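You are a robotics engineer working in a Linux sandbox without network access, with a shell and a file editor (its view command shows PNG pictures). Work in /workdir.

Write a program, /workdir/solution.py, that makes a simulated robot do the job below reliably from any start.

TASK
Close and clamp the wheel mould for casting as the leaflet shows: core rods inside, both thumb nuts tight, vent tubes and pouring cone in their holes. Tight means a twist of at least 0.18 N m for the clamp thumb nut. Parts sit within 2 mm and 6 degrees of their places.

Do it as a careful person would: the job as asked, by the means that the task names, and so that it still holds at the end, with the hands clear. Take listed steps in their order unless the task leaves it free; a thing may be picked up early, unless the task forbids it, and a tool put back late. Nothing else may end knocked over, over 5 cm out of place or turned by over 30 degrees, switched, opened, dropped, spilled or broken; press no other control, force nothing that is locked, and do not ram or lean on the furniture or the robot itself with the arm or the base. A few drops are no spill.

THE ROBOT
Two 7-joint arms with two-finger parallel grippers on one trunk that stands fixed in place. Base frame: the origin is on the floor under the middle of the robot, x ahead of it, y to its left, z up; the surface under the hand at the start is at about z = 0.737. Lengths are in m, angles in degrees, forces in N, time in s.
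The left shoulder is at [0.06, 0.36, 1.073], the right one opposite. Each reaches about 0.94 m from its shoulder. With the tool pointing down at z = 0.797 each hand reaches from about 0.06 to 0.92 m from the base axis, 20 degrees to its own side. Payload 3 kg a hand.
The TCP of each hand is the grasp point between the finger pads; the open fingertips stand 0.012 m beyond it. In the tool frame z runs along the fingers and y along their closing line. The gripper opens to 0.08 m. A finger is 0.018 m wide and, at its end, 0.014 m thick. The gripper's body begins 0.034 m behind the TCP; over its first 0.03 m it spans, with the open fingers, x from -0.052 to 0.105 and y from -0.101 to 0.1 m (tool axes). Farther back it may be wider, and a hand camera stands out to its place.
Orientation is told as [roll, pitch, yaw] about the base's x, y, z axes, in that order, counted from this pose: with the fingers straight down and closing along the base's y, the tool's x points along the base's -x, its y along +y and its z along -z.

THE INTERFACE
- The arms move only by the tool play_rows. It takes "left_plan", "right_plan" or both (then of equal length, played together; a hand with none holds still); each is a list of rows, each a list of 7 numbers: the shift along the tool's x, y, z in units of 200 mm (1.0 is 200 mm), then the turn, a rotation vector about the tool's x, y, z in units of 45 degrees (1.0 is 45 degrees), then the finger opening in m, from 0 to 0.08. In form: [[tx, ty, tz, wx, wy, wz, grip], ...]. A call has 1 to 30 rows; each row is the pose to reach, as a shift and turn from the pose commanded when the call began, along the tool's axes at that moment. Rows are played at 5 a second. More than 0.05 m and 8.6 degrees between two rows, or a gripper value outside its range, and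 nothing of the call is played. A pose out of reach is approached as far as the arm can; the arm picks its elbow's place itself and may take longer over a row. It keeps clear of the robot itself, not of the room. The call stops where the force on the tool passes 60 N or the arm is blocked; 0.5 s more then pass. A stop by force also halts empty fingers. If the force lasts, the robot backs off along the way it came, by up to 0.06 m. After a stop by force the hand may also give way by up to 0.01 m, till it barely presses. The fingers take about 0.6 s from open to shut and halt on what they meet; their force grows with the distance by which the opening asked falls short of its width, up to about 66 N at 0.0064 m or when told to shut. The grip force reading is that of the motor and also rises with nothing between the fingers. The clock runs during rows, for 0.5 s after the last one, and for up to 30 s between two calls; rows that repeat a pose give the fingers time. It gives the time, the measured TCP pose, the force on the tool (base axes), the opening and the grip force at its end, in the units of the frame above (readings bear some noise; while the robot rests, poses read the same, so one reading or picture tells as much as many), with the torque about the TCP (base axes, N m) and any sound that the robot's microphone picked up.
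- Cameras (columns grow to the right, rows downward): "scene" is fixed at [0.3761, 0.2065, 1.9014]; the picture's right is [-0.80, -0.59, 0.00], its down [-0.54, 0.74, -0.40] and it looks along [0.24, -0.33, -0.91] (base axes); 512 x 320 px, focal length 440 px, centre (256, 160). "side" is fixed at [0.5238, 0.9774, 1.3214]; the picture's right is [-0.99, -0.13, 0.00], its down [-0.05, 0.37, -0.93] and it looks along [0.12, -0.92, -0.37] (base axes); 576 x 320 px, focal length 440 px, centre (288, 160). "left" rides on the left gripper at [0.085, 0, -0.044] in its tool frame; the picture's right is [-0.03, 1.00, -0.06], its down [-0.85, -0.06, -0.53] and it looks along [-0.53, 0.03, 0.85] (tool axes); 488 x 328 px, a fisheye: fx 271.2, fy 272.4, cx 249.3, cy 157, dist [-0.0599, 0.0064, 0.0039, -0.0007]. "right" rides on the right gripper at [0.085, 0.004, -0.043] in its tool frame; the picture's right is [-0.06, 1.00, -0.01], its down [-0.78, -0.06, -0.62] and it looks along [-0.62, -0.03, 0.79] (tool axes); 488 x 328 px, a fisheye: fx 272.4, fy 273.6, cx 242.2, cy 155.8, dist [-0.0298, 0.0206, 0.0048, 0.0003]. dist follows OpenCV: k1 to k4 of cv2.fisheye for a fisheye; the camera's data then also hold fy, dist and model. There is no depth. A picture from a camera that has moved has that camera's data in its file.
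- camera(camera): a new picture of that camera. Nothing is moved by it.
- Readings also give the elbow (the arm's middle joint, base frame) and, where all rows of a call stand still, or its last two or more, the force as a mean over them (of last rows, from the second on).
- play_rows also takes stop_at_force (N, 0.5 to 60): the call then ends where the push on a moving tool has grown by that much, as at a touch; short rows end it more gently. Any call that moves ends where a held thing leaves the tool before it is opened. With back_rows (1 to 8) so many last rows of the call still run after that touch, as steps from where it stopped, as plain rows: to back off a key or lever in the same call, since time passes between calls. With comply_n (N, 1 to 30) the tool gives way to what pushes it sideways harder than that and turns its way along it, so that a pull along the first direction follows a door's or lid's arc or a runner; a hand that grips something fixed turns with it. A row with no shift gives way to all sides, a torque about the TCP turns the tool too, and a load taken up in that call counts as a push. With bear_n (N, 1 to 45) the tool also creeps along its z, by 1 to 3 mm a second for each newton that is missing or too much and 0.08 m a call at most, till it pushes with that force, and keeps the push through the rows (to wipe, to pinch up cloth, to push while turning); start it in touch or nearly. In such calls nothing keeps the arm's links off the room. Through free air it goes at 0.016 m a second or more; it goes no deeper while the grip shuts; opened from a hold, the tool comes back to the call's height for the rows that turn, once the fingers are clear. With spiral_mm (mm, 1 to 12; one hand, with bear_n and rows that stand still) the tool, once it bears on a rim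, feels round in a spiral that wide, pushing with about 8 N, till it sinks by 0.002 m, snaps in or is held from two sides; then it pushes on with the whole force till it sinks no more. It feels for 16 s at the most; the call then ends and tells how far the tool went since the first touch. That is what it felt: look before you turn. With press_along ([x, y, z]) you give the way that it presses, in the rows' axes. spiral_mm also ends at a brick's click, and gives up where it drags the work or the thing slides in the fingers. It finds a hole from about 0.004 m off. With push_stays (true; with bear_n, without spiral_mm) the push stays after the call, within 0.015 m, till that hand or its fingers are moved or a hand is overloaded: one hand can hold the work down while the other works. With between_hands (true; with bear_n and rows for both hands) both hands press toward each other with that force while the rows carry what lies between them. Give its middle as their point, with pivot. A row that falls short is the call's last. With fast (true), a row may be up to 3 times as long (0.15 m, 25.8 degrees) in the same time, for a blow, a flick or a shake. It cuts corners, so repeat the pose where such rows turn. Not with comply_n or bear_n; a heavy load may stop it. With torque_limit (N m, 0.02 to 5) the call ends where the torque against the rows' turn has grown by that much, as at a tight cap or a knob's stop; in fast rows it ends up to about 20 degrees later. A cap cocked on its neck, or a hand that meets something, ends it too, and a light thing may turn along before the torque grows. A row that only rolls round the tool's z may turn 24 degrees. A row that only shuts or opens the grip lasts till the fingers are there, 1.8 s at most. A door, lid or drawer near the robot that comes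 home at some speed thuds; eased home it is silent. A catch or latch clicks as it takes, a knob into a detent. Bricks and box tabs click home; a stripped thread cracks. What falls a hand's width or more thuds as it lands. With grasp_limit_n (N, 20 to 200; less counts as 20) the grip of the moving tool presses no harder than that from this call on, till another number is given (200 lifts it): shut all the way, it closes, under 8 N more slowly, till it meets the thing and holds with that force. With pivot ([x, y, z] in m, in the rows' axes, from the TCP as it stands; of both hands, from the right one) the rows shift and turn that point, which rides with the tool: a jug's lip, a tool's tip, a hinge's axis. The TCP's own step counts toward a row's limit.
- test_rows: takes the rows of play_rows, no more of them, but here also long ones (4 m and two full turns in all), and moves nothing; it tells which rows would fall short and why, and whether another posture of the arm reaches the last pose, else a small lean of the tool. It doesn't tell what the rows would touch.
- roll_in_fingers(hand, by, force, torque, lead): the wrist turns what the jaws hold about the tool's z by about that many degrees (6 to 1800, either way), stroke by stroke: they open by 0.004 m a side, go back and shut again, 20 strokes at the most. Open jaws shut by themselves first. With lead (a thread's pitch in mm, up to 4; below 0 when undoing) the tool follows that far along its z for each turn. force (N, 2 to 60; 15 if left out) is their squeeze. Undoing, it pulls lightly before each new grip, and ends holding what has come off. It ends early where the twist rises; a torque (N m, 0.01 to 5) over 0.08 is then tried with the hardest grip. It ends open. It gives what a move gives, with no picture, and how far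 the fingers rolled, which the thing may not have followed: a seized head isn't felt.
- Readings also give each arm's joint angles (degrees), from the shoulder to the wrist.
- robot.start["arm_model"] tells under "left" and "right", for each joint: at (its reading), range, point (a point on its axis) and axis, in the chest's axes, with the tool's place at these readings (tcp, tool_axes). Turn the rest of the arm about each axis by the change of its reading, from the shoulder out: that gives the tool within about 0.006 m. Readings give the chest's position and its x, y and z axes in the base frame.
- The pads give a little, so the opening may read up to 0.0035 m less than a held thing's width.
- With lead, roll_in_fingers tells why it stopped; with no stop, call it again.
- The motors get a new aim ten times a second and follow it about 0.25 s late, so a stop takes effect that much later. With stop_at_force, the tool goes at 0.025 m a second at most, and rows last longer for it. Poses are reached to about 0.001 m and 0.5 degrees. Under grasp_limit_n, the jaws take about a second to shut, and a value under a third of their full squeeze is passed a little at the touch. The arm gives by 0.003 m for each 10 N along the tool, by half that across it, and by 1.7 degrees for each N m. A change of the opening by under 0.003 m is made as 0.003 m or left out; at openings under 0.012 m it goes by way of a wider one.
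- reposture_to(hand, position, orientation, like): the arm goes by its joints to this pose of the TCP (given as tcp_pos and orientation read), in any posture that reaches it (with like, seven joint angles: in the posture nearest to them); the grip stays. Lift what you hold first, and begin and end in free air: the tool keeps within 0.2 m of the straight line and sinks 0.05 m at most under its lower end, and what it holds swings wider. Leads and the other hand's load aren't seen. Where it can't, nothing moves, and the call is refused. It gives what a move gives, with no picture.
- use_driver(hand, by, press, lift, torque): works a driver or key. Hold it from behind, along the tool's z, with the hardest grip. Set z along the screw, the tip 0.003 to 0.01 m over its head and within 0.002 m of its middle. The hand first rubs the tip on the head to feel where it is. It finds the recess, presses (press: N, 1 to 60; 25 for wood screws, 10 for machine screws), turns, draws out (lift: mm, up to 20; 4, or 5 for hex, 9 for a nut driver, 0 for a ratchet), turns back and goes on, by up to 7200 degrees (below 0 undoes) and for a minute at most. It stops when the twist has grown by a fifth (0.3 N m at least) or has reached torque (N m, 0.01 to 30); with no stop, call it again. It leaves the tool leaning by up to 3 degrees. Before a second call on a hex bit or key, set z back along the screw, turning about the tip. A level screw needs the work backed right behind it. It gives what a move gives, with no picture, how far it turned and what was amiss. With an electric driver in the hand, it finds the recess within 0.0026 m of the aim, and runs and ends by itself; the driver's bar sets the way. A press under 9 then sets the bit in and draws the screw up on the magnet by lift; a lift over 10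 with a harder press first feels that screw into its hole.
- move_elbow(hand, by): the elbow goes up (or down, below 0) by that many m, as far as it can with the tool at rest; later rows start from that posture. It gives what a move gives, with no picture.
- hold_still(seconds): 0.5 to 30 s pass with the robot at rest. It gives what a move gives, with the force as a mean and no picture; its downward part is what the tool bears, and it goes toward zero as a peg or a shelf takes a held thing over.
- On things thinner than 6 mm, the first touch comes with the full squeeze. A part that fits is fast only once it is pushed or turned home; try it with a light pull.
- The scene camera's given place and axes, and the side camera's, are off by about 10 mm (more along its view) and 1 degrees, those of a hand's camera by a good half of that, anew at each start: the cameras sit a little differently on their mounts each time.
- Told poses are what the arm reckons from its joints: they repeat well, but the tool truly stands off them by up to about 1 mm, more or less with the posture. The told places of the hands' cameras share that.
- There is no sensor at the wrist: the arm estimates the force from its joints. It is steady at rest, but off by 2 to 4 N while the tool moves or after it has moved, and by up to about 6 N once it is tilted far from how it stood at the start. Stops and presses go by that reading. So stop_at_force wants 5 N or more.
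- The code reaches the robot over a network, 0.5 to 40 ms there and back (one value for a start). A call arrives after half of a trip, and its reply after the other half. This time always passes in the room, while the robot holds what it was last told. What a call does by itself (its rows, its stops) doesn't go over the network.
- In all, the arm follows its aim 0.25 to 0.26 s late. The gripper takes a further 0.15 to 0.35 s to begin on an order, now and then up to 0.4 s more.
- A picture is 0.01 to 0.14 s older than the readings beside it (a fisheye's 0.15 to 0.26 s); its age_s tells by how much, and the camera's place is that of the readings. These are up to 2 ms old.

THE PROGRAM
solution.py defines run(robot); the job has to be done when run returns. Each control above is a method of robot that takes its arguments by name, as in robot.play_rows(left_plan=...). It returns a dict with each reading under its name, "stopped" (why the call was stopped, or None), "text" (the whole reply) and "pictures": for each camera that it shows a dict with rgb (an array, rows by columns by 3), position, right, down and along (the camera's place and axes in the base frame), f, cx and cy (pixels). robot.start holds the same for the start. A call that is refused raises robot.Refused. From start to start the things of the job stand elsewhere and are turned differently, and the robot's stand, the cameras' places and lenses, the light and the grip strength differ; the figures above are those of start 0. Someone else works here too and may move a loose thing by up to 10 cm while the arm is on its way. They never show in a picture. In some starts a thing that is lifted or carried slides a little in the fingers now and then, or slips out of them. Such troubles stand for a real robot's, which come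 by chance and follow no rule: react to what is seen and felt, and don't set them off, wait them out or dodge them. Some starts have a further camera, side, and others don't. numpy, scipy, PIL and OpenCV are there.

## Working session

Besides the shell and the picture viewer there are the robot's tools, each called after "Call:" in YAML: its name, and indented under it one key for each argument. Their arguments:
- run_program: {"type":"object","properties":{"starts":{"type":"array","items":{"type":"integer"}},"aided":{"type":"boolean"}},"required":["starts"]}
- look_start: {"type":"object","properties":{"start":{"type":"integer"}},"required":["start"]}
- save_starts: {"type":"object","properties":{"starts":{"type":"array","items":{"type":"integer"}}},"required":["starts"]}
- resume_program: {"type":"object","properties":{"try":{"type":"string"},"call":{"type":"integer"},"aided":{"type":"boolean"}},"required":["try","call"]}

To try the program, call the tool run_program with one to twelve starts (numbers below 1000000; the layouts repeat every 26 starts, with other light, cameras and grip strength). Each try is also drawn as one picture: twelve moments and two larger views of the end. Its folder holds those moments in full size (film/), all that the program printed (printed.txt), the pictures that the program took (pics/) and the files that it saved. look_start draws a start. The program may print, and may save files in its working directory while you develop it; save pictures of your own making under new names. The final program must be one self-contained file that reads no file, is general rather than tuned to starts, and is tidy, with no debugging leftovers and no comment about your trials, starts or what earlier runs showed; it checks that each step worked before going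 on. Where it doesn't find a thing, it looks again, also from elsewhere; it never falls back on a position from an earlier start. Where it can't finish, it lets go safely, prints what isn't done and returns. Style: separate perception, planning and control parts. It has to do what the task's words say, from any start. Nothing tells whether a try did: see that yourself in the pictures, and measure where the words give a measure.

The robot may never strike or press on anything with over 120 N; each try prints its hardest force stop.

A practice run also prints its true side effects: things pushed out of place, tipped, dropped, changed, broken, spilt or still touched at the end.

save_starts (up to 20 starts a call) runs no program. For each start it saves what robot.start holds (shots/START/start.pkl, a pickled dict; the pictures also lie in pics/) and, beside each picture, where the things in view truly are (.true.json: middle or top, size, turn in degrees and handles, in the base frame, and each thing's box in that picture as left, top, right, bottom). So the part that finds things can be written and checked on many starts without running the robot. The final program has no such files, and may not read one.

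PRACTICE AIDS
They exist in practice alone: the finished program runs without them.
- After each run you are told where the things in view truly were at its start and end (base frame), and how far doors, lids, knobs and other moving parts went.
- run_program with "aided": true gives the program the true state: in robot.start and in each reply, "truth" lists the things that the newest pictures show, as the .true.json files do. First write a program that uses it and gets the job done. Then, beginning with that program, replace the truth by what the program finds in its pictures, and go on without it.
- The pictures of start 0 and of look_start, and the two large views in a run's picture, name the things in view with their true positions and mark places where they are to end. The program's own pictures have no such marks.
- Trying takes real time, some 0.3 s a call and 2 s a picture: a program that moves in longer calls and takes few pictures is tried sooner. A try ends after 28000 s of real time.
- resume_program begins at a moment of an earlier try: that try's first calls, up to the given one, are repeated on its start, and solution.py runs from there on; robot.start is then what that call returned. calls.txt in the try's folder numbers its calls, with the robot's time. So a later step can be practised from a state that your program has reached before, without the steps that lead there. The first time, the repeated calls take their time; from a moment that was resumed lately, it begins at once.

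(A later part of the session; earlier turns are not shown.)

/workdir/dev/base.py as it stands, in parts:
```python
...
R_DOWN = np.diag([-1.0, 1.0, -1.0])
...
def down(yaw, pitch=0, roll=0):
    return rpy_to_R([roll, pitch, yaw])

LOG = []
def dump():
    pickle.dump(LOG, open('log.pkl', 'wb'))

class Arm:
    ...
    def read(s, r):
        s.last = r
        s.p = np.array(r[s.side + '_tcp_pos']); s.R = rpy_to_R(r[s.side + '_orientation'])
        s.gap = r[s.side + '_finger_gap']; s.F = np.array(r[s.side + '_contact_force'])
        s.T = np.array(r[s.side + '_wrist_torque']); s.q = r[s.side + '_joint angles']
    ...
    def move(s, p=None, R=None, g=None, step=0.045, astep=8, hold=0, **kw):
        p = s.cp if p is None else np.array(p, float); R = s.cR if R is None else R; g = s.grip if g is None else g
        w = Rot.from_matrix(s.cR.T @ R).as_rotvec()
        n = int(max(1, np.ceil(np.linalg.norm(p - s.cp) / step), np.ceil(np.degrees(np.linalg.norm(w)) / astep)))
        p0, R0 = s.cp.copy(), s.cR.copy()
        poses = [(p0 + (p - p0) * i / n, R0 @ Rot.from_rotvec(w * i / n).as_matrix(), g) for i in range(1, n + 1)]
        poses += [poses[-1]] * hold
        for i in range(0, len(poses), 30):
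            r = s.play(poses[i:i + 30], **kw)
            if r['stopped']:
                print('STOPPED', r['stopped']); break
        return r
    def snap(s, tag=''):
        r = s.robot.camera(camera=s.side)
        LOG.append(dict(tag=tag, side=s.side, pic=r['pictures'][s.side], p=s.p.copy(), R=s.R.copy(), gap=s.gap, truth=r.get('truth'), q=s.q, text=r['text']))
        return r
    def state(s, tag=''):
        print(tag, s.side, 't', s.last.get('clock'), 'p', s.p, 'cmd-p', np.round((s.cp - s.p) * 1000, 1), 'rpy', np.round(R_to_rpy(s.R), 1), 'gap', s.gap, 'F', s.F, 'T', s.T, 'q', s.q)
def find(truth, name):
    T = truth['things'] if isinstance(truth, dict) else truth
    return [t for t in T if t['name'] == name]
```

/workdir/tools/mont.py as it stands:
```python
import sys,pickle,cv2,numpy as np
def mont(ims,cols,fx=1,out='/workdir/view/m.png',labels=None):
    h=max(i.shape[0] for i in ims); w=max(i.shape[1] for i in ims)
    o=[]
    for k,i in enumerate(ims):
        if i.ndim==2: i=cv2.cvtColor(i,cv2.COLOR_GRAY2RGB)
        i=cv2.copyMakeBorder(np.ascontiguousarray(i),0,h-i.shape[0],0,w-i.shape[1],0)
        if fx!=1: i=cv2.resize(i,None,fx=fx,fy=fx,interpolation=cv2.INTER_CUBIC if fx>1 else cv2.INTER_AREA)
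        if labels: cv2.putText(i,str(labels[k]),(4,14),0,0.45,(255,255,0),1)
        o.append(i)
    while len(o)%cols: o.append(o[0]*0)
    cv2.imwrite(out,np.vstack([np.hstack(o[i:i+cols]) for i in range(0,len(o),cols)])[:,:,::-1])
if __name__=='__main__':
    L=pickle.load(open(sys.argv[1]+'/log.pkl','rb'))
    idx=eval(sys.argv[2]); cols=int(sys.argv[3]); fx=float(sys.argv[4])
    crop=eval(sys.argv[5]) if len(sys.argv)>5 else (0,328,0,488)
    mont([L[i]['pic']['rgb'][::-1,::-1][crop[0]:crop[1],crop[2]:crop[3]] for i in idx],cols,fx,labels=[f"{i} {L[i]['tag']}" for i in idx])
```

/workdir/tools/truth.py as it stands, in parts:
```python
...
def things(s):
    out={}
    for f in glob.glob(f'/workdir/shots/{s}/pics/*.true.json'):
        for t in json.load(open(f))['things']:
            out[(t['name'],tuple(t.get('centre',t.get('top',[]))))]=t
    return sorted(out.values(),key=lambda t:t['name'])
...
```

View /workdir/view/m.png

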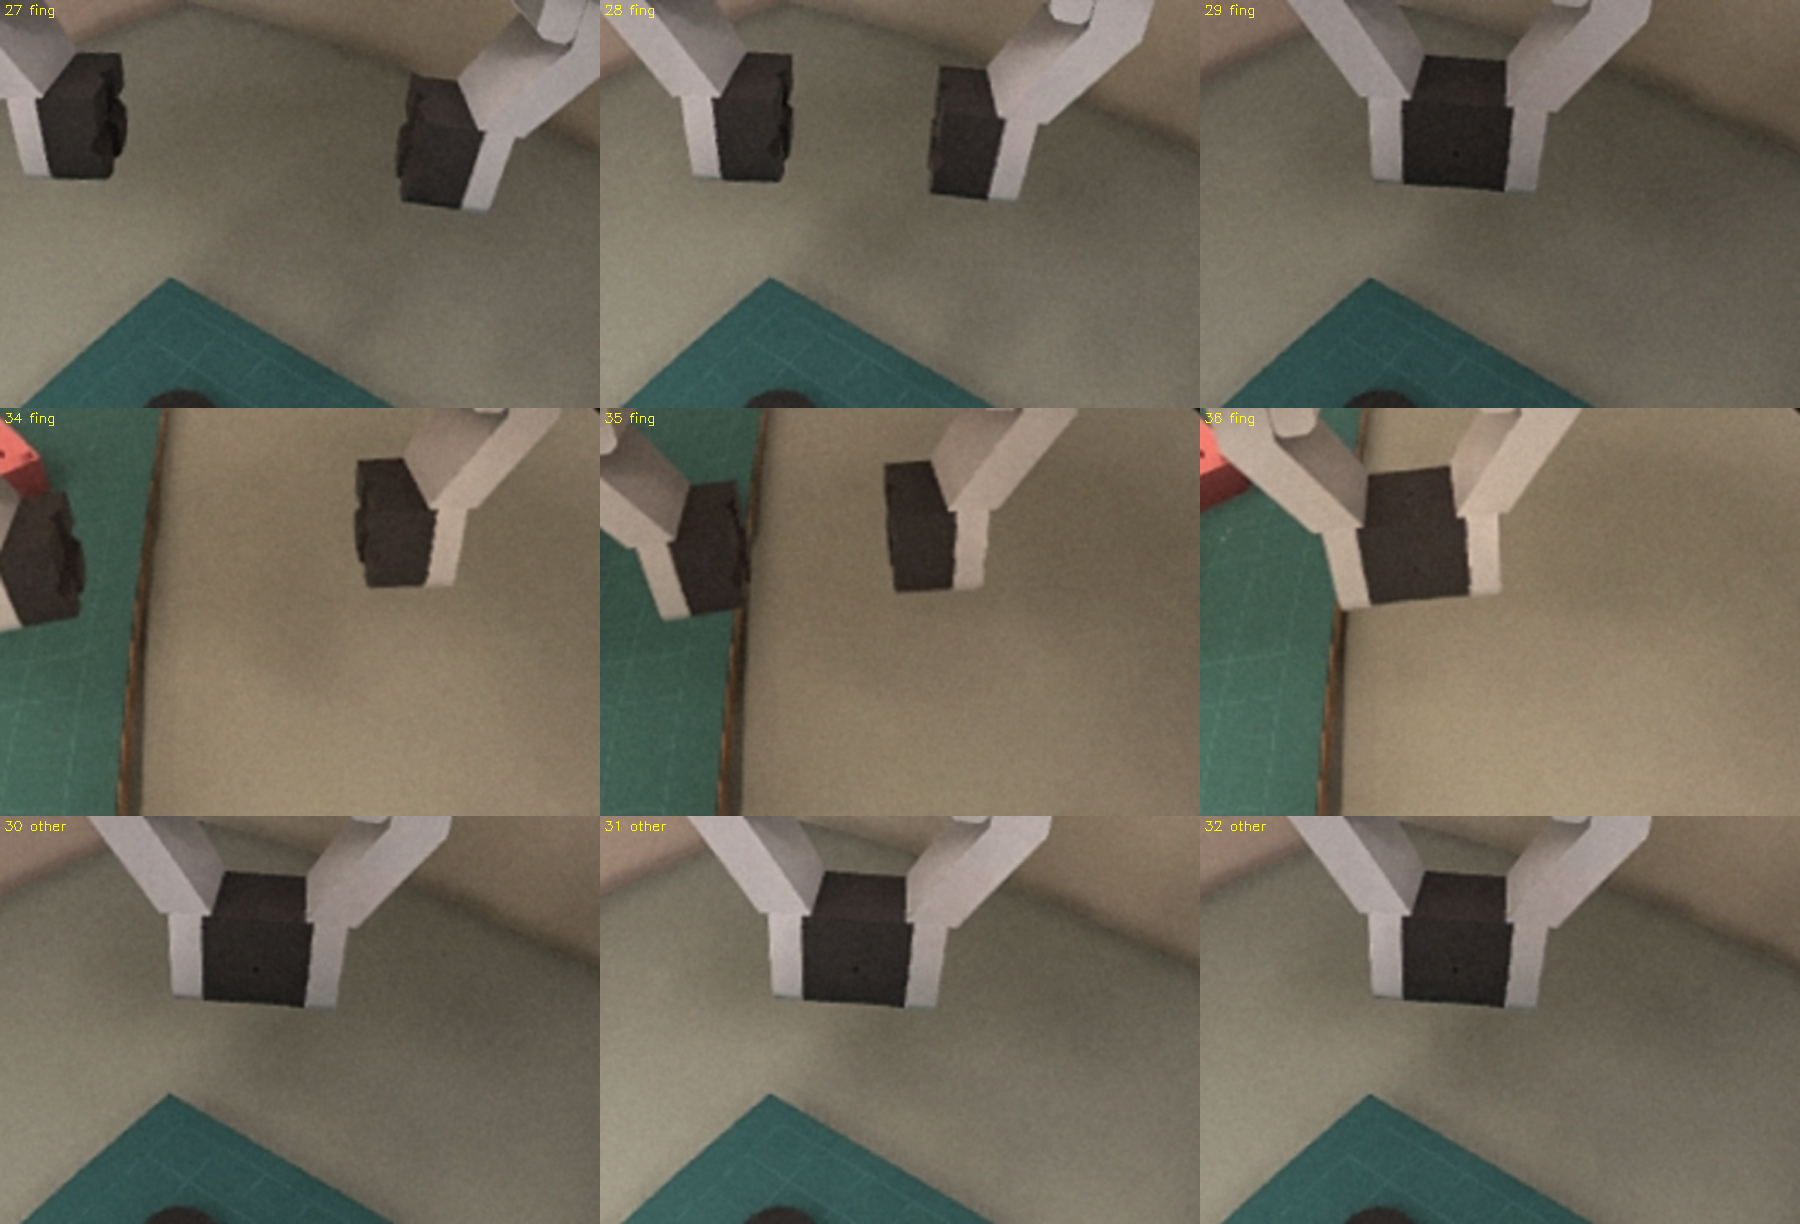

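```bash
cd /workdir && grep "^.* t [0-9.]* p" runs/006_start24/printed.txt | sed 's/cmd-p.*rpy/rpy/; s/gap.* q / q /' | head -8; python3 - <<'E'
s=open('/workdir/dev/base.py').read()
s=s.replace('''        w = Rot.from_matrix(s.cR.T @ R).as_rotvec()
        n = int(max(1, np.ceil(np.linalg.norm(p - s.cp) / step), np.ceil(np.degrees(np.linalg.norm(w)) / astep)))
        p0, R0 = s.cp.copy(), s.cR.copy()
        poses = [(p0 + (p - p0) * i / n, R0 @ Rot.from_rotvec(w * i / n).as_matrix(), g) for i in range(1, n + 1)]
''','''        a0, a1 = s.angles(s.cp, s.cR), s.angles(p, R)
        n = int(max(1, np.ceil(np.linalg.norm(p - s.cp) / step), np.ceil(np.linalg.norm(a1 - a0) / astep * 1.1)))
        p0 = s.cp.copy()
        poses = [(p0 + (p - p0) * i / n, from_angles(a0 + (a1 - a0) * i / n), g) for i in range(1, n + 1)]
''').replace('''    def snap(s''','''    def angles(s, p, R):
        z = -R[:, 2]
        ax = np.cross([0, 0, 1], z); n = np.linalg.norm(ax)
        v = ax / n * np.arctan2(n, z[2]) if n > 1e-9 else np.zeros(3)
        M = Rot.from_rotvec(-v).as_matrix() @ R @ R_DOWN
        sg = 1 if s.side == 'left' else -1
        mid = np.degrees(np.arctan2(p[1] - 0.36 * sg, p[0] - 0.06)) - 45 * sg
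        yaw = (np.degrees(np.arctan2(M[1, 0], M[0, 0])) - mid + 180) % 360 - 180 + mid
        return np.array([np.degrees(v[0]), np.degrees(v[1]), yaw])
    def snap(s''').replace('''LOG = []''','''def from_angles(a):
    return Rot.from_rotvec([a[0], a[1], 0], degrees=True).as_matrix() @ down(a[2])
LOG = []''')
open('/workdir/dev/base.py','w').write(s)
E
cat > dev/ex2.py <<'E'
def run(robot):
    L, Rr = Arm(robot, 'left'), Arm(robot, 'right')
    tr = robot.start['truth']
    bed = find(tr, 'clamp bed')[0]; c = np.array(bed['centre']); yaw = bed['yaw'] + 90
    z0 = bed['foot_top_z'][0]; c[2] = z0
    L.move([0.42, 0.36, 1.0])
    def orbit(arm, name, p, views):
        for (dx, dy, h, yw, pt, rl) in views:
            q = np.array([p[0] + dx, p[1] + dy, z0 + h])
            if np.linalg.norm(q[:2] - arm.cp[:2]) > 0.08:
                arm.move([arm.cp[0], arm.cp[1], max(arm.cp[2], z0 + 0.1)])
                arm.move([q[0], q[1], max(q[2], z0 + 0.1)], down(yw, pt, rl))
            arm.move(q, down(yw, pt, rl), hold=2); arm.state(name); arm.snap(name)
    P = lambda n, i=0: find(tr, n)[i]['centre']
    orbit(Rr, 'bed', c, [(0.03, 0, 0.16, 0, 0, 0), (0.04, 0, 0.085, 0, 0, 0), (0.0, 0.03, 0.085, 80, 0, 0), (-0.03, 0.0, 0.085, 170, 0, 0), (0.0, -0.03, 0.085, -55, 0, 0), (0.06, 0, 0.085, 0, 25, 0), (0.0, 0, 0.10, 0, -20, 0), (0.03, 0, 0.11, 0, 0, 20)])
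    orbit(Rr, 'pink', P('pink mould half'), [(0.02, 0, 0.05, 0, 0, 0), (0.06, 0.0, 0.06, 0, 25, 0), (0, 0.02, 0.06, 90, 0, 0), (-0.02, 0, 0.05, 170, 0, 0), (0, -0.02, 0.06, -70, 0, 0)])
    orbit(Rr, 'plate', P('pressure plate'), [(0.02, 0, 0.08, 0, 0, 0), (0.02, 0.0, 0.08, 0, 10, 0), (0, 0.02, 0.08, 90, 0, 0), (-0.02, 0, 0.08, 150, 0, 0), (0, -0.02, 0.08, -60, 0, 0)])
    orbit(Rr, 'cone', P('pouring cone'), [(0.02, 0, 0.07, 0, 0, 0), (0, 0.0, 0.07, 90, 0, 0), (0.0, -0.04, 0.07, 90, 0, 0), (0.0, -0.04, 0.03, 90, -15, 0), (0.0, -0.04, 0.07, 80, 0, 0), (0, -0.02, 0.08, -70, 0, 0)])
    orbit(Rr, 'nut', P('clamp thumb nut', 1), [(0.0, 0, 0.035, 0, 0, 0), (0, 0.0, 0.04, 90, 0, 0), (0, -0.02, 0.04, -70, 0, 0)])
    Rr.move([Rr.cp[0], Rr.cp[1], z0 + 0.12])
    Rr.move([0.42, -0.3, 1.0], down(0), hold=2); Rr.state()
    print(robot.move_elbow(hand='right', by=0.1)['text'])
    orbit(L, 'bed', c, [(0.03, 0, 0.16, 0, 0, 0), (0.04, 0, 0.085, 0, 0, 0), (0.0, -0.03, 0.085, -80, 0, 0), (-0.03, 0.0, 0.085, -170, 0, 0), (0.0, 0.03, 0.085, 55, 0, 0), (0.06, 0, 0.085, 0, 25, 0), (0.0, 0, 0.10, 0, -20, 0), (0.03, 0, 0.11, 0, 0, -20)])
    tr = robot.camera(camera='scene')['truth'] + tr
    orbit(L, 'blue', P('blue mould half'), [(0.02, 0, 0.075, 0, 0, 0), (0.04, 0.0, 0.08, 0, 25, 0), (0, -0.02, 0.08, -90, 0, 0), (-0.02, 0, 0.08, -170, 0, 0), (0, 0.02, 0.08, 70, 0, 0)])
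    orbit(L, 'rods', [0.69, 0.18], [(0.0, 0, 0.08, 0, 0, 0), (0, -0.02, 0.08, -90, 0, 0), (-0.02, 0, 0.08, -140, 0, 0), (0, 0.02, 0.08, 60, 0, 0)])
    dump()
E
cat dev/base.py dev/ex2.py > solution.py
```

```text
bed right t 6.1 p [ 0.6236 -0.0126  0.9052] rpy [ 0.1  0.  -0.1]  q [20.4, 31.1, 12.7, 100.8, -8.6, 49.0, 37.0]
bed right t 7.5 p [ 0.6336 -0.0121  0.8302] rpy [0. 0. 0.]  q [21.4, 39.8, 11.0, 98.4, -10.3, 42.7, 37.5]
bed right t 10.6 p [0.5938 0.0177 0.83  ] rpy [-0.3 -0.1 80.1]  q [11.8, 40.2, 25.7, 102.4, -24.5, 42.8, -29.7]
bed right t 14.0 p [ 0.5637 -0.0122  0.8302] rpy [ -0.2   0.2 170.1]  q [-6.3, 41.1, 42.7, 111.3, -40.5, 43.4, -109.8]
bed right t 18.6 p [ 0.5915 -0.0387  0.8306] rpy [  0.2   0.  -79. ]  q [-32.9, 88.7, 84.9, 105.3, -90.3, 84.6, -208.5]
bed right t 20.1 p [ 0.5919 -0.0404  0.8307] rpy [  0.3   0.  -79.1]  q [-33.1, 88.6, 84.8, 105.5, -90.2, 84.5, -208.6]
bed right t 20.9 p [ 0.5919 -0.0404  0.8307] rpy [  0.2   0.  -79.1]  q [-33.1, 88.6, 84.8, 105.5, -90.2, 84.5, -208.6]
bed right t 21.7 p [ 0.5919 -0.0404  0.8307] rpy [  0.2   0.  -79.1]  q [-33.1, 88.6, 84.8, 105.5, -90.2, 84.5, -208.6]
```

Call:
run_program:
  starts: [24]
  aided: true

```text
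start 24: the program ran to its end; ended at 171 s after 114 calls; force stops 0; side effects: none; picture: runs/007_start24/film.png
truly, at the start (base frame, m): pink mould half middle [0.581, -0.182, 0.756], turned -61.0 degrees; blue mould half middle [0.547, 0.163, 0.754], turned 148.0 degrees; pressure plate middle [0.693, -0.03, 0.749], turned 78.0 degrees; brass core rod middle [0.68, 0.227, 0.76], turned 94.0 degrees; vent tube middle [0.685, 0.144, 0.773], turned 107.0 degrees; brass core rod middle [0.705, 0.191, 0.762], turned 153.0 degrees; vent tube middle [0.704, 0.101, 0.775], turned -67.0 degrees; pouring cone middle [0.731, -0.162, 0.768], turned -127.0 degrees; clamp thumb nut middle [0.751, 0.09, 0.752], turned 153.0 degrees; clamp thumb nut middle [0.737, -0.306, 0.752], turned 84.0 degrees; clamp bed middle [0.594, -0.013, 0.775], turned -90.0 degrees; teal project board middle [0.639, -0.013, 0.749], turned -90.0 degrees
truly, at the end (base frame, m): pink mould half middle [0.581, -0.182, 0.756], turned -61.0 degrees; blue mould half middle [0.547, 0.163, 0.754], turned 148.0 degrees; pressure plate middle [0.693, -0.03, 0.749], turned 78.0 degrees; brass core rod middle [0.68, 0.227, 0.76], turned 94.0 degrees; vent tube middle [0.685, 0.144, 0.773], turned 107.0 degrees; brass core rod middle [0.705, 0.191, 0.762], turned 153.0 degrees; vent tube middle [0.704, 0.101, 0.775], turned -67.0 degrees; pouring cone middle [0.731, -0.162, 0.768], turned -127.0 degrees; clamp thumb nut middle [0.751, 0.09, 0.752], turned 153.0 degrees; clamp thumb nut middle [0.737, -0.306, 0.752], turned 84.0 degrees; teal project board middle [0.639, -0.013, 0.749], turned -90.0 degrees; clamp bed middle [0.594, -0.013, 0.775], turned -90.0 degrees;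 mould leaflet middle [0.907, -0.031, 0.869], turned -91.0 degrees
[-1.6, 42.4, 40.8, 107.6, -38.8, 44.7, -109.3]
bed left t 127.3 p [0.5944 0.0171 0.8303] cmd-p [-0.4 -0.1 -0.3] rpy [-0.1  0.1 55.2] gap 0.0799 F [-0.3 -0.5 -1. ] T [ 0.1   0.11 -0.08] q [33.0, 34.0, -0.3, 108.0, 0.4, 37.9, 87.6]
bed left t 130.0 p [ 0.654  -0.0125  0.8302] cmd-p [-0.  -0.5 -0.2] rpy [-0.2 25.  -0.1] gap 0.0799 F [ 1.3 -0.8 -1.1] T [ 0.    0.22 -0.36] q [21.0, 61.7, 14.0, 56.7, 0.1, 84.3, 30.1]
bed left t 132.4 p [ 0.5941 -0.0128  0.8451] cmd-p [-0.1 -0.2 -0.1] rpy [  0.1 -20.   -0. ] gap 0.0799 F [-1.   0.2 -0.5] T [ 0.14  0.07 -0.19] q [40.2, 31.6, -5.7, 115.0, -27.3, 19.1, 60.6]
bed left t 134.2 p [ 0.6243 -0.0124  0.8547] cmd-p [-0.3 -0.6  0.3] rpy [-20.1   0.2   0.1] gap 0.0799 F [ 0.2 -0.2 -1.5] T [ 0.05  0.02 -0.15] q [4.7, 38.7, 28.4, 106.3, 1.3, 29.5, 25.2]
blue left t 137.6 p [0.5666 0.1633 0.8196] cmd-p [ 0.4 -0.3  0.4] rpy [-0.2  0.   0.1] gap 0.0799 F [ 0.8  1.8 -0.1] T [-0.22  0.19 -0.11] q [5.7, 24.9, 14.4, 128.0, -12.4, 28.3, 29.9]
blue left t 139.4 p [0.5864 0.1635 0.8253] cmd-p [ 0.6 -0.5 -0.3] rpy [-0.1 24.9 -0.1] gap 0.0799 F [ 1.1  0.6 -0.2] T [ 0.01  0.06 -0.33] q [1.9, 36.6, 18.0, 103.8, -3.0, 64.8, 20.6]
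blue left t 142.9 p [0.5475 0.1427 0.8248] cmd-p [-0.5  0.3  0.2] rpy [  0.1   0.1 -90.1] gap 0.0799 F [-0.8  0.5 -0.8] T [ 0.01 -0.01 -0.18] q [-9.4, 26.3, 31.2, 129.3, -27.2, 30.5, -47.1]
blue left t 146.3 p [0.5273 0.1626 0.825 ] cmd-p [-0.3  0.4  0. ] rpy [ 0.000e+00  1.000e-01 -1.698e+02] gap 0.0799 F [-0.5  0.5 -0.2] T [-0.06  0.1  -0.15] q [-26.5, 28.6, 45.7, 133.3, -40.0, 32.2, -119.0]
blue left t 154.4 p [0.5473 0.183  0.8252] cmd-p [-0.3  0.  -0.2] rpy [ 0.1  0.1 69.9] gap 0.0799 F [-1.1  0.4 -0.6] T [-0.03 -0.01 -0.31] q [18.3, 20.4, 1.6, 133.5, -1.0, 26.2, 90.5]
rods left t 158.8 p [0.69   0.1805 0.8253] cmd-p [ 0.  -0.5 -0.3] rpy [0.1 0.  0.1] gap 0.0799 F [ 0.  -0.5  0.3] T [-0.02  0.05 -0.16] q [3.8, 38.3, 13.1, 102.4, -12.6, 40.7, 23.8]
rods left t 162.4 p [0.6907 0.1601 0.8252] cmd-p [-0.7 -0.1 -0.2] rpy [ -0.1   0.1 -89.8] gap 0.0799 F [-0.2  0.3 -1.4] T [-0.09  0.12 -0.23] q [-9.3, 43.5, 30.1, 99.6, -29.3, 45.1, -54.7]
rods left t 164.8 p [0.6707 0.1804 0.8247] cmd-p [-0.7 -0.4  0.3] rpy [ 1.0e-01  0.0e+00 -1.4e+02] gap 0.0799 F [ 1.3  1.1 -1. ] T [ 0.01  0.19 -0.14] q [-19.3, 43.3, 38.6, 105.5, -37.5, 44.6, -100.5]
rods left t 171.3 p [0.6899 0.2001 0.8253] cmd-p [ 0.1 -0.1 -0.3] rpy [-0.2  0.2 60.1] gap 0.0799 F [-0.2  1.  -1.6] T [-0.1   0.15 -0.24] q [13.0, 36.6, 1.3, 104.2, -0.8, 39.0, 74.7]
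```

```bash
cd /workdir && mkdir -p src && cat > dev/geo.py <<'E'
"""Offline: measure the parts' dimensions by a multi-view edge fit."""
import sys,pickle,numpy as np,cv2
sys.path.insert(0,'/workdir/tools')
from mont import mont
from scipy.spatial.transform import Rotation as Rot
rv=lambda v:Rot.from_rotvec(v).as_matrix()
class View:
    def __init__(s,e,gamma=1.0):
        p=e['pic']; s.e=e; s.rgb=p['rgb']; s.side=e['side']
        s.img=((p['rgb']/255.).astype(np.float32)**gamma*255).astype(np.float32)
        U,_,V=np.linalg.svd(np.column_stack([p['right'],p['down'],p['along']])); s.A0=U@V; s.C0=np.array(p['position'])
        s.K=np.array([p['f'],p['fy'],p['cx'],p['cy']]); s.d=np.array(p['dist']); s.set(np.zeros(6))
    def set(s,m,own=np.zeros(6),dk=np.zeros(5)):
        s.A=rv(own[3:])@s.A0@rv(m[3:]); s.C=s.C0+s.A0@m[:3]+own[:3]; s.dk=dk
    def project(s,P,dk=None):
        dk=s.dk if dk is None else dk
        Q=(P-s.C)@s.A; r=np.hypot(Q[:,0],Q[:,1])+1e-12; t=np.arctan2(r,Q[:,2]); t2=t*t; d=s.d
        k=t*(1+t2*(d[0]+dk[4]+t2*(d[1]+t2*(d[2]+t2*d[3]))))/r
        K=s.K+dk[:4]
        return Q[:,:2]*k[:,None]*K[:2]+K[2:]
def seg(a,b,n):
    a,b=np.array(a,float),np.array(b,float); u=(np.arange(n)+1)/(n+1)
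    return a+u[:,None]*(b-a),np.tile((b-a)/np.linalg.norm(b-a),(n,1))
def rect(hx,hy,z,nx=24,ny=12):
    c=[(hx,hy,z),(-hx,hy,z),(-hx,-hy,z),(hx,-hy,z)]
    return [seg(c[i],c[(i+1)%4],ny if i%2 else nx) for i in range(4)]
def box(hx,hy,z0,z1,nz=3):
    return rect(hx,hy,z0)+rect(hx,hy,z1)+[seg((a*hx,b*hy,z0),(a*hx,b*hy,z1),nz) for a in(1,-1) for b in(1,-1)]
def circ(x,y,z,r,n=16):
    a=np.arange(n)*2*np.pi/n
    return [(np.c_[x+r*np.cos(a),y+r*np.sin(a),np.full(n,z)],np.c_[-np.sin(a),np.cos(a),0*a])]
def sil(x,y,z0,z1,r,C,n=10):
    v=C[:2]-[x,y]; D=np.linalg.norm(v); a0=np.arctan2(v[1],v[0]); da=np.arccos(min(1,r/D))
    return [seg((x+r*np.cos(a),y+r*np.sin(a),z0),(x+r*np.cos(a),y+r*np.sin(a),z1),n) for a in(a0+da,a0-da)]
def shape(k,d,C):
    g=lambda *n:[d[x] for x in n]
    if k=='bed':
        E=box(d['hx'],d['hy'],0,d['h'],1)+rect(d['ox'],d['oy'],d['h'])+rect(d['ox'],d['oy'],d['fh'])+rect(d['ix'],d['iy'],d['h'])+rect(d['ix'],d['iy'],d['fh'])
        for s in(1,-1): E+=sil(s*d['sx'],0,d['h']+2,56,d['sr'],C)
        mx,my,wx,wy=(d['ox']+d['ix'])/2,(d['oy']+d['iy'])/2,(d['ox']-d['ix'])/2,(d['oy']-d['iy'])/2
        S=[('b',0,0,d['hx'],d['hy'],0,d['h'])]+[('b',s*mx,0,wx,d['oy'],0,d['fh']) for s in(1,-1)]+[('b',0,s*my,d['ox'],wy,0,d['fh']) for s in(1,-1)]+[('c',s*d['sx'],0,d['sr'],0,0,61) for s in(1,-1)]
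    elif k=='pink':
        E=box(d['hx'],d['hy'],0,d['h'])
        for s in(1,-1): E+=circ(s*d['cx'],0,d['h'],d['cr'],32)+circ(s*d['cx'],0,d['hz'],d['hr'])
        S=[('b',0,0,d['hx'],d['hy'],0,d['hz'])]
    elif k=='blue':
        E=box(d['hx'],d['hy'],0,d['h'])+circ(0,0,d['h'],d['cr'])
        for s in(1,-1): E+=circ(s*d['vx'],s*d['vy'],d['h'],d['vr'])
        S=[('b',0,0,d['hx'],d['hy'],0,d['h'])]
    elif k=='plate':
        E=box(d['hx'],d['hy'],0,d['h'],1)+circ(0,0,d['h'],d['cr'])
        for s in(1,-1): E+=circ(s*d['vx'],s*d['vy'],d['h'],d['vr'])+circ(s*d['sx'],0,d['h'],d['sr'])
        S=[('b',0,0,d['hx'],d['hy'],0,d['h'])]
    elif k=='nut':
        E=circ(0,0,0,d['r'],32)+circ(0,0,d['h'],d['r'],32)+sil(0,0,0,d['h'],d['r'],C,5)+circ(0,0,d['h'],d['hr']); S=[('c',0,0,d['r'],0,0,d['h'])]
    elif k=='cone':
        E=circ(0,0,d['h'],d['r'],32)+circ(0,0,d['h'],d['ri'],32)+sil(0,0,d['z1'],d['h'],d['r'],C,4)+circ(0,0,d['z1'],d['r'],32)+sil(0,0,0,10,d['sr'],C,6)+circ(0,0,0,d['sr']); S=[('c',0,0,d['r'],0,d['z1'],d['h']),('c',0,0,d['sr'],0,0,30),('c',0,0,10,0,27,40)]
    elif k in('rod','tube'):
        E=circ(0,0,d['h'],d['r'],12)+sil(0,0,16,d['h']-1,d['r'],C,12); S=[('c',0,0,d['r'],0,0,d['h'])]
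    return np.vstack([e[0] for e in E]),np.vstack([e[1] for e in E]),S
def hidden(X,C,S,m=0.3):
    D=X-C; out=np.zeros(len(X),bool); D=np.where(abs(D)<1e-9,1e-9,D)
    for k,x,y,a,b,z0,z1 in S:
        t=np.sort(np.c_[(z0+m-C[2])/D[:,2],(z1-m-C[2])/D[:,2]],1); lo,hi=np.maximum(t[:,0],0),np.minimum(t[:,1],1)
        if k=='b':
            for i,c,h in((0,x,a-m),(1,y,b-m)):
                t=np.sort(np.c_[(c-h-C[i])/D[:,i],(c+h-C[i])/D[:,i]],1); lo,hi=np.maximum(lo,t[:,0]),np.minimum(hi,t[:,1])
        else:
            o=C[:2]-[x,y]; A=(D[:,:2]**2).sum(1); B=D[:,:2]@o; q=B*B-A*(o@o-(a-m)**2); sq=np.sqrt(np.maximum(q,0))
            lo,hi=np.maximum(lo,(-B-sq)/A),np.minimum(hi,(-B+sq)/A)
        out|=hi>lo+1e-9
    return out
def edges(v,px,n,R):
    st=0.5; u=np.arange(-R-1.5,R+1.6,st); t=np.c_[-n[:,1],n[:,0]]; prof=0
    for a in(-1,0,1):
        q=(px+a*t)[:,None]+u[None,:,None]*n[:,None]
        prof=prof+cv2.remap(v.img,q[...,0].astype('f'),q[...,1].astype('f'),cv2.INTER_CUBIC)/3
    G=prof[:,3:]-prof[:,:-3]; um=(u[3:]+u[:-3])/2; g=np.linalg.norm(G,axis=2)
    pk=(g[:,1:-1]>=g[:,2:])&(g[:,1:-1]>g[:,:-2]); sc=np.where(pk,np.sqrt(g[:,1:-1])*np.exp(-(um[1:-1]/R)**2),0); j=sc.argmax(1)+1; i=np.arange(len(j))
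    a,b,c=g[i,j-1],g[i,j],g[i,j+1]
    return um[j]+st*0.5*(a-c)/np.minimum(a-2*b+c,-1e-6),np.where(sc.max(1)>0,b,0),G[i,j].sum(1)/(prof[i,j]+prof[i,j+3]+1).sum(1)
DIM=dict(bed=dict(hx=85,hy=42,h=8,ox=57,oy=34,ix=51,iy=28,fh=13,sx=66,sr=3),pink=dict(hx=50,hy=27,h=18,cx=24,cr=16,hz=14,hr=3.3),blue=dict(hx=50,hy=27,h=18,cr=5,vx=28,vy=8,vr=3),
 plate=dict(hx=78,hy=24,h=8,cr=5.5,vx=28,vy=8,vr=3.7,sx=66,sr=3.5),nut=dict(r=13,h=14,hr=3),cone=dict(r=17,ri=15.5,h=46,z1=36,sr=4),rod=dict(r=3,h=30),tube=dict(r=2.5,h=55))
NM={'clamp bed':'bed','pink mould half':'pink','blue mould half':'blue','pressure plate':'plate','clamp thumb nut':'nut','pouring cone':'cone','brass core rod':'rod','vent tube':'tube'}
def fingers(g): return [('b',0,s*(g/2+7.5),11,9.5,-10,14) for s in(1,-1)]+[('b',0,s*(g/2+18),12,14,-60,-5) for s in(1,-1)]
def solve(run,start,gamma=1.0,own=1e-6,intr=False,bias=True,sched=(12,8,6,4,3,2,2,2),draw=None,init=None):
    from truth import things
    V=[View(e,gamma) for e in pickle.load(open(run+'/log.pkl','rb'))]
    P=[dict(k=NM[t['name']],t=np.array(t['centre'][:2]+[t['foot_top_z'][0]]),yaw=np.radians(t['yaw'])) for t in things(start) if t['name'] in NM]
    x={};sig={}
    def add(n,v,s): x[n]=np.atleast_1d(np.array(v,float)); sig[n]=np.ones(len(x[n]))*s
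    for s in('left','right'): add(s,np.zeros(6),np.r_[[.006]*3,[.01]*3]); add('k'+s,np.zeros(5),np.array([3,3,3,3,.03])*(1 if intr else 1e-5)); add('bias'+s,0,1 if bias else 1e-6)
    for i,p in enumerate(P): add(('p',i),np.r_[p['t'],p['yaw']],np.array([.002,.002,.002,.02]))
    for i,v in enumerate(V): add(('v',i),np.zeros(6),own*np.array([1,1,1,2,2,2]))
    for k in DIM: add(k,list(DIM[k].values()),1.0)
    x0={k:v.copy() for k,v in x.items()}; off={};N=0
    if init: x={k:(init[k].copy() if not(k[0]=='v' or k in('kleft','kright','biasleft','biasright')) else v) for k,v in x.items()}
    for k in x: off[k]=slice(N,N+len(x[k])); N+=len(x[k])
    for it,R in enumerate(sched):
        H=np.zeros((N,N));b=np.zeros(N);res=[];ims={}
        for k in x: H[off[k],off[k]]+=np.diag(1/sig[k]**2); b[off[k]]+=(x0[k]-x[k])/sig[k]**2
        if R>5:
            for k in DIM: H[off[k],off[k]]*=1e3
        for vi,v in enumerate(V):
            v.set(x[v.side],x['v',vi],x['k'+v.side]); im=cv2.resize(v.rgb,None,fx=3,fy=3,interpolation=cv2.INTER_CUBIC) if draw and vi in draw else None
            for pi,p in enumerate(P):
                k=p['k']
                if not(v.e['tag']==k or v.e['tag']=='rods' and k in('rod','tube') or v.e['tag'] in('bed','plate') and k in('bed','plate')): continue
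                t=x['p',pi][:3];Rm=rv([0,0,x['p',pi][3]]); C=Rm.T@(v.C-t)*1000
                if np.linalg.norm(C)>260: continue
                d=dict(zip(DIM[k],x[k])); X,T,S=shape(k,d,C); W=X@Rm.T/1000+t; px=v.project(W)
                ok=~hidden(X,C,S)&~hidden((W-v.e['p'])@v.e['R']*1000,(v.C-v.e['p'])@v.e['R']*1000,fingers(v.e['gap']*1000),-2)&(px>6).all(1)&(px<[482,322]).all(1)
                if ok.sum()<5: continue
                W,px,T=W[ok],px[ok],T[ok]@Rm.T
                J3=np.stack([(v.project(W+1e-6*e)-px)/1e-6 for e in np.eye(3)],2); tt=np.einsum('nij,nj->ni',J3,T); tt/=np.linalg.norm(tt,axis=1)[:,None]; n=np.c_[-tt[:,1],tt[:,0]]
                r,g,sg=edges(v,px,n,R); Jw=np.einsum('ni,nij->nj',n,J3); J=np.zeros((len(r),N)); r0=r; r=r-x['bias'+v.side]*sg
                J[:,off['bias'+v.side]]=sg[:,None]
                J[:,off['p',pi]]=np.c_[Jw,np.cross(W-t,Jw)[:,2]*(k in('bed','pink','blue','plate'))]; cr=np.cross(W-v.C,Jw)
                J[:,off[v.side]]=-np.c_[Jw@v.A,cr@v.A]; J[:,off['v',vi]]=-np.c_[Jw,cr]
                J[:,off['k'+v.side]]=np.stack([((v.project(W,v.dk+1e-3*e)-px)*n).sum(1)/1e-3 for e in np.eye(5)],1)
                for j,nm in enumerate(DIM[k]):
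                    X2=shape(k,{**d,nm:d[nm]+.01},C)[0]; J[:,off[k].start+j]=(((X2-X)[ok]@Rm.T/10)*Jw).sum(1)
                w=np.clip((g-4)/20,0,1)/(1+(r/(R/5))**2)/0.5**2
                H+=J.T@(J*w[:,None]); b+=J.T@(w*r); res.append(r[g>15])
                if im is not None:
                    for a,c,gg in zip(px,px+n*r0[:,None],g):
                        cv2.circle(im,tuple(np.int32((a*3+1)*16)),20,(255,255,0),-1,cv2.LINE_AA,4)
            if im is not None: ims[vi]=im[::-1,::-1]
        dx=np.linalg.solve(H,b)
        for k in x: x[k]+=dx[off[k]]
        res=np.concatenate(res)
    print('med |r|',np.median(abs(res)).round(3),'rms<1',res[abs(res)<1].std().round(3),len(res))
    return x,x0,P,V,ims
def report(x,x0,P,V,full=True):
    np.set_printoptions(precision=2,suppress=True,linewidth=170)
    for s in('left','right'): print(s,x[s][:3]*1000,np.degrees(x[s][3:]),x['k'+s],x['bias'+s])
    if full:
        for k in DIM: print(k,{n:round(float(v),2) for n,v in zip(DIM[k],x[k])})
        print(' '.join(f"{p['k']}{(x['p',i]-x0['p',i])[:3]*1000}" for i,p in enumerate(P)))
if __name__=='__main__':
    x,x0,P,V,ims=solve('/workdir/runs/007_start24',24); report(x,x0,P,V,False)
    x,x0,P,V,ims=solve('/workdir/runs/007_start24',24,own=3e-4,init=x,sched=(5,4,4,3,3,2,2,2),draw=[1,8,13,21,24,35]); report(x,x0,P,V)
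    for i,v in enumerate(V): print(i,v.e['tag'],x['v',i][:3]*1000,np.degrees(x['v',i][3:]),end=' | ' if i%2==0 else '\n')
    pickle.dump(x,open('/workdir/dev/x.pkl','wb'))
    mont([i[100:720,250:1250] for i in ims.values()],2,0.8)
E
time python3 dev/geo.py
```

```text
med |r| 0.512 rms<1 0.484 9865
left [-1.78  1.74 -3.88] [0.14 0.47 0.49] [-0.  0. -0.  0. -0.] [0.75]
right [-0.36 -2.26 -3.2 ] [ 0.12  0.01 -0.14] [ 0. -0. -0. -0.  0.] [0.22]
med |r| 0.235 rms<1 0.365 11015
left [-1.53  5.86 -6.94] [0.85 0.36 0.53] [-0.  0. -0.  0. -0.] [0.35]
right [-0.42 -2.29 -4.33] [ 0.    0.02 -0.08] [ 0. -0. -0. -0.  0.] [-0.19]
bed {'hx': 83.59, 'hy': 41.07, 'h': 10.33, 'ox': 56.6, 'oy': 33.8, 'ix': 50.24, 'iy': 27.35, 'fh': 15.02, 'sx': 65.61, 'sr': 2.73}
pink {'hx': 49.97, 'hy': 27.05, 'h': 17.75, 'cx': 23.95, 'cr': 15.64, 'hz': 12.34, 'hr': 3.24}
blue {'hx': 49.4, 'hy': 26.71, 'h': 18.21, 'cr': 4.06, 'vx': 26.85, 'vy': 10.28, 'vr': 2.13}
plate {'hx': 77.58, 'hy': 23.85, 'h': 6.48, 'cr': 5.23, 'vx': 26.83, 'vy': 10.93, 'vr': 3.65, 'sx': 65.6, 'sr': 3.16}
nut {'r': 12.84, 'h': 13.92, 'hr': 3.08}
cone {'r': 16.96, 'ri': 15.41, 'h': 44.94, 'z1': 34.9, 'sr': 3.95}
rod {'r': 2.38, 'h': 31.78}
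tube {'r': 2.37, 'h': 57.78}
blue[-0.57  0.69 -2.19] rod[-0.63  1.17  2.22] rod[-0.66  1.91  4.92] bed[-0.13  0.62  0.41] nut[0. 0. 0.] nut[-0.    0.63  0.32] pink[-0.18 -0.13  0.11] cone[-0.23  0.38  1.21] plate[-0.51  0.7   2.  ] tube[-0.22  1.99  7.64] tube[ 0.65 -3.17  3.48]
0 bed [ 0.24  0.2  -0.07] [ 0.   -0.01  0.01] | 1 bed [ 0.25 -0.03  0.21] [-0.01 -0.02  0.01]
2 bed [0.07 0.15 0.23] [-0.01 -0.01  0.04] | 3 bed [0.97 0.02 0.25] [-0.   -0.01 -0.02]
4 bed [0.22 0.22 0.07] [-0.01 -0.   -0.01] | 5 bed [ 0.17 -0.01 -0.22] [-0.01  0.04  0.04]
6 bed [ 0.2   0.16 -0.11] [ 0.01 -0.06  0.01] | 7 bed [-0.04 -0.07 -0.4 ] [0. 0. 0.]
8 pink [ 0.05 -0.16  0.12] [ 0.    0.01 -0.01] | 9 pink [-0.3  -0.09 -0.13] [-0.    0.01 -0.01]
10 pink [ 0.13 -0.04  0.01] [-0.02  0.01  0.03] | 11 pink [ 0.04  0.13 -0.05] [-0.01 -0.01 -0.  ]
12 pink [0.08 0.15 0.05] [ 0.01 -0.   -0.02] | 13 plate [-0.05  0.12  0.22] [ 0.   -0.01 -0.02]
14 plate [-0.31 -0.14 -0.03] [-0.   -0.   -0.02] | 15 plate [-0.12  0.38 -0.15] [ 0.01  0.01 -0.01]
16 plate [-0.68  0.15  0.08] [ 0.   -0.   -0.01] | 17 plate [-0.31  0.1   0.07] [ 0.   -0.   -0.01]
18 cone [-0.13  0.04  0.12] [-0. -0.  0.] | 19 cone [-0.04  0.19 -0.02] [-0.  0.  0.]
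20 cone [ 0.07 -0.14 -0.31] [-0.01 -0.   -0.  ] | 21 cone [-0.08 -0.09  0.21] [0. 0. 0.]
22 cone [ 0.08 -0.04  0.01] [-0. -0. -0.] | 23 cone [ 0.1   0.03 -0.03] [-0. -0.  0.]
24 nut [-0.03 -0.04  0.  ] [-0.  0. -0.] | 25 nut [ 0.    0.01 -0.03] [-0.  0. -0.]
26 nut [0.03 0.01 0.02] [-0. -0.  0.] | 27 bed [ 0.47 -0.39  1.99] [-0.02 -0.07 -0.  ]
28 bed [-0.01  0.98 -1.22] [ 0.05  0.07 -0.02] | 29 bed [-0.29 -0.05 -1.  ] [0.02 0.05 0.02]
30 bed [-0.12  0.18 -0.33] [ 0.01 -0.02 -0.  ] | 31 bed [-0.05 -0.91 -1.56] [-0.02  0.06 -0.03]
32 bed [0.33 0.42 0.64] [ 0.02 -0.   -0.01] | 33 bed [-1.44 -0.44  2.35] [-0.03 -0.08  0.01]
34 bed [ 0.52 -1.06 -1.04] [-0.04  0.04 -0.01] | 35 blue [-0.48 -0.14  0.06] [-0.01  0.    0.  ]
36 blue [ 0.93 -0.01 -0.37] [-0.   -0.03  0.01] | 37 blue [0.14 0.11 0.19] [-0.01 -0.01 -0.02]
38 blue [-0.38  0.08  0.31] [0.   0.03 0.01] | 39 blue [-0.19 -0.06 -0.13] [ 0.  0. -0.]
40 rods [-0.03  0.57 -0.15] [0.02 0.   0.02] | 41 rods [ 0.15 -0.24  0.02] [-0.01 -0.    0.01]
42 rods [ 0.24 -0.03 -0.19] [-0.   -0.01 -0.  ] | 43 rods [-0.34 -0.34 -0.08] [-0.01  0.01 -0.01]
real	0m6.943s
user	0m12.716s
sys	0m0.407s
```

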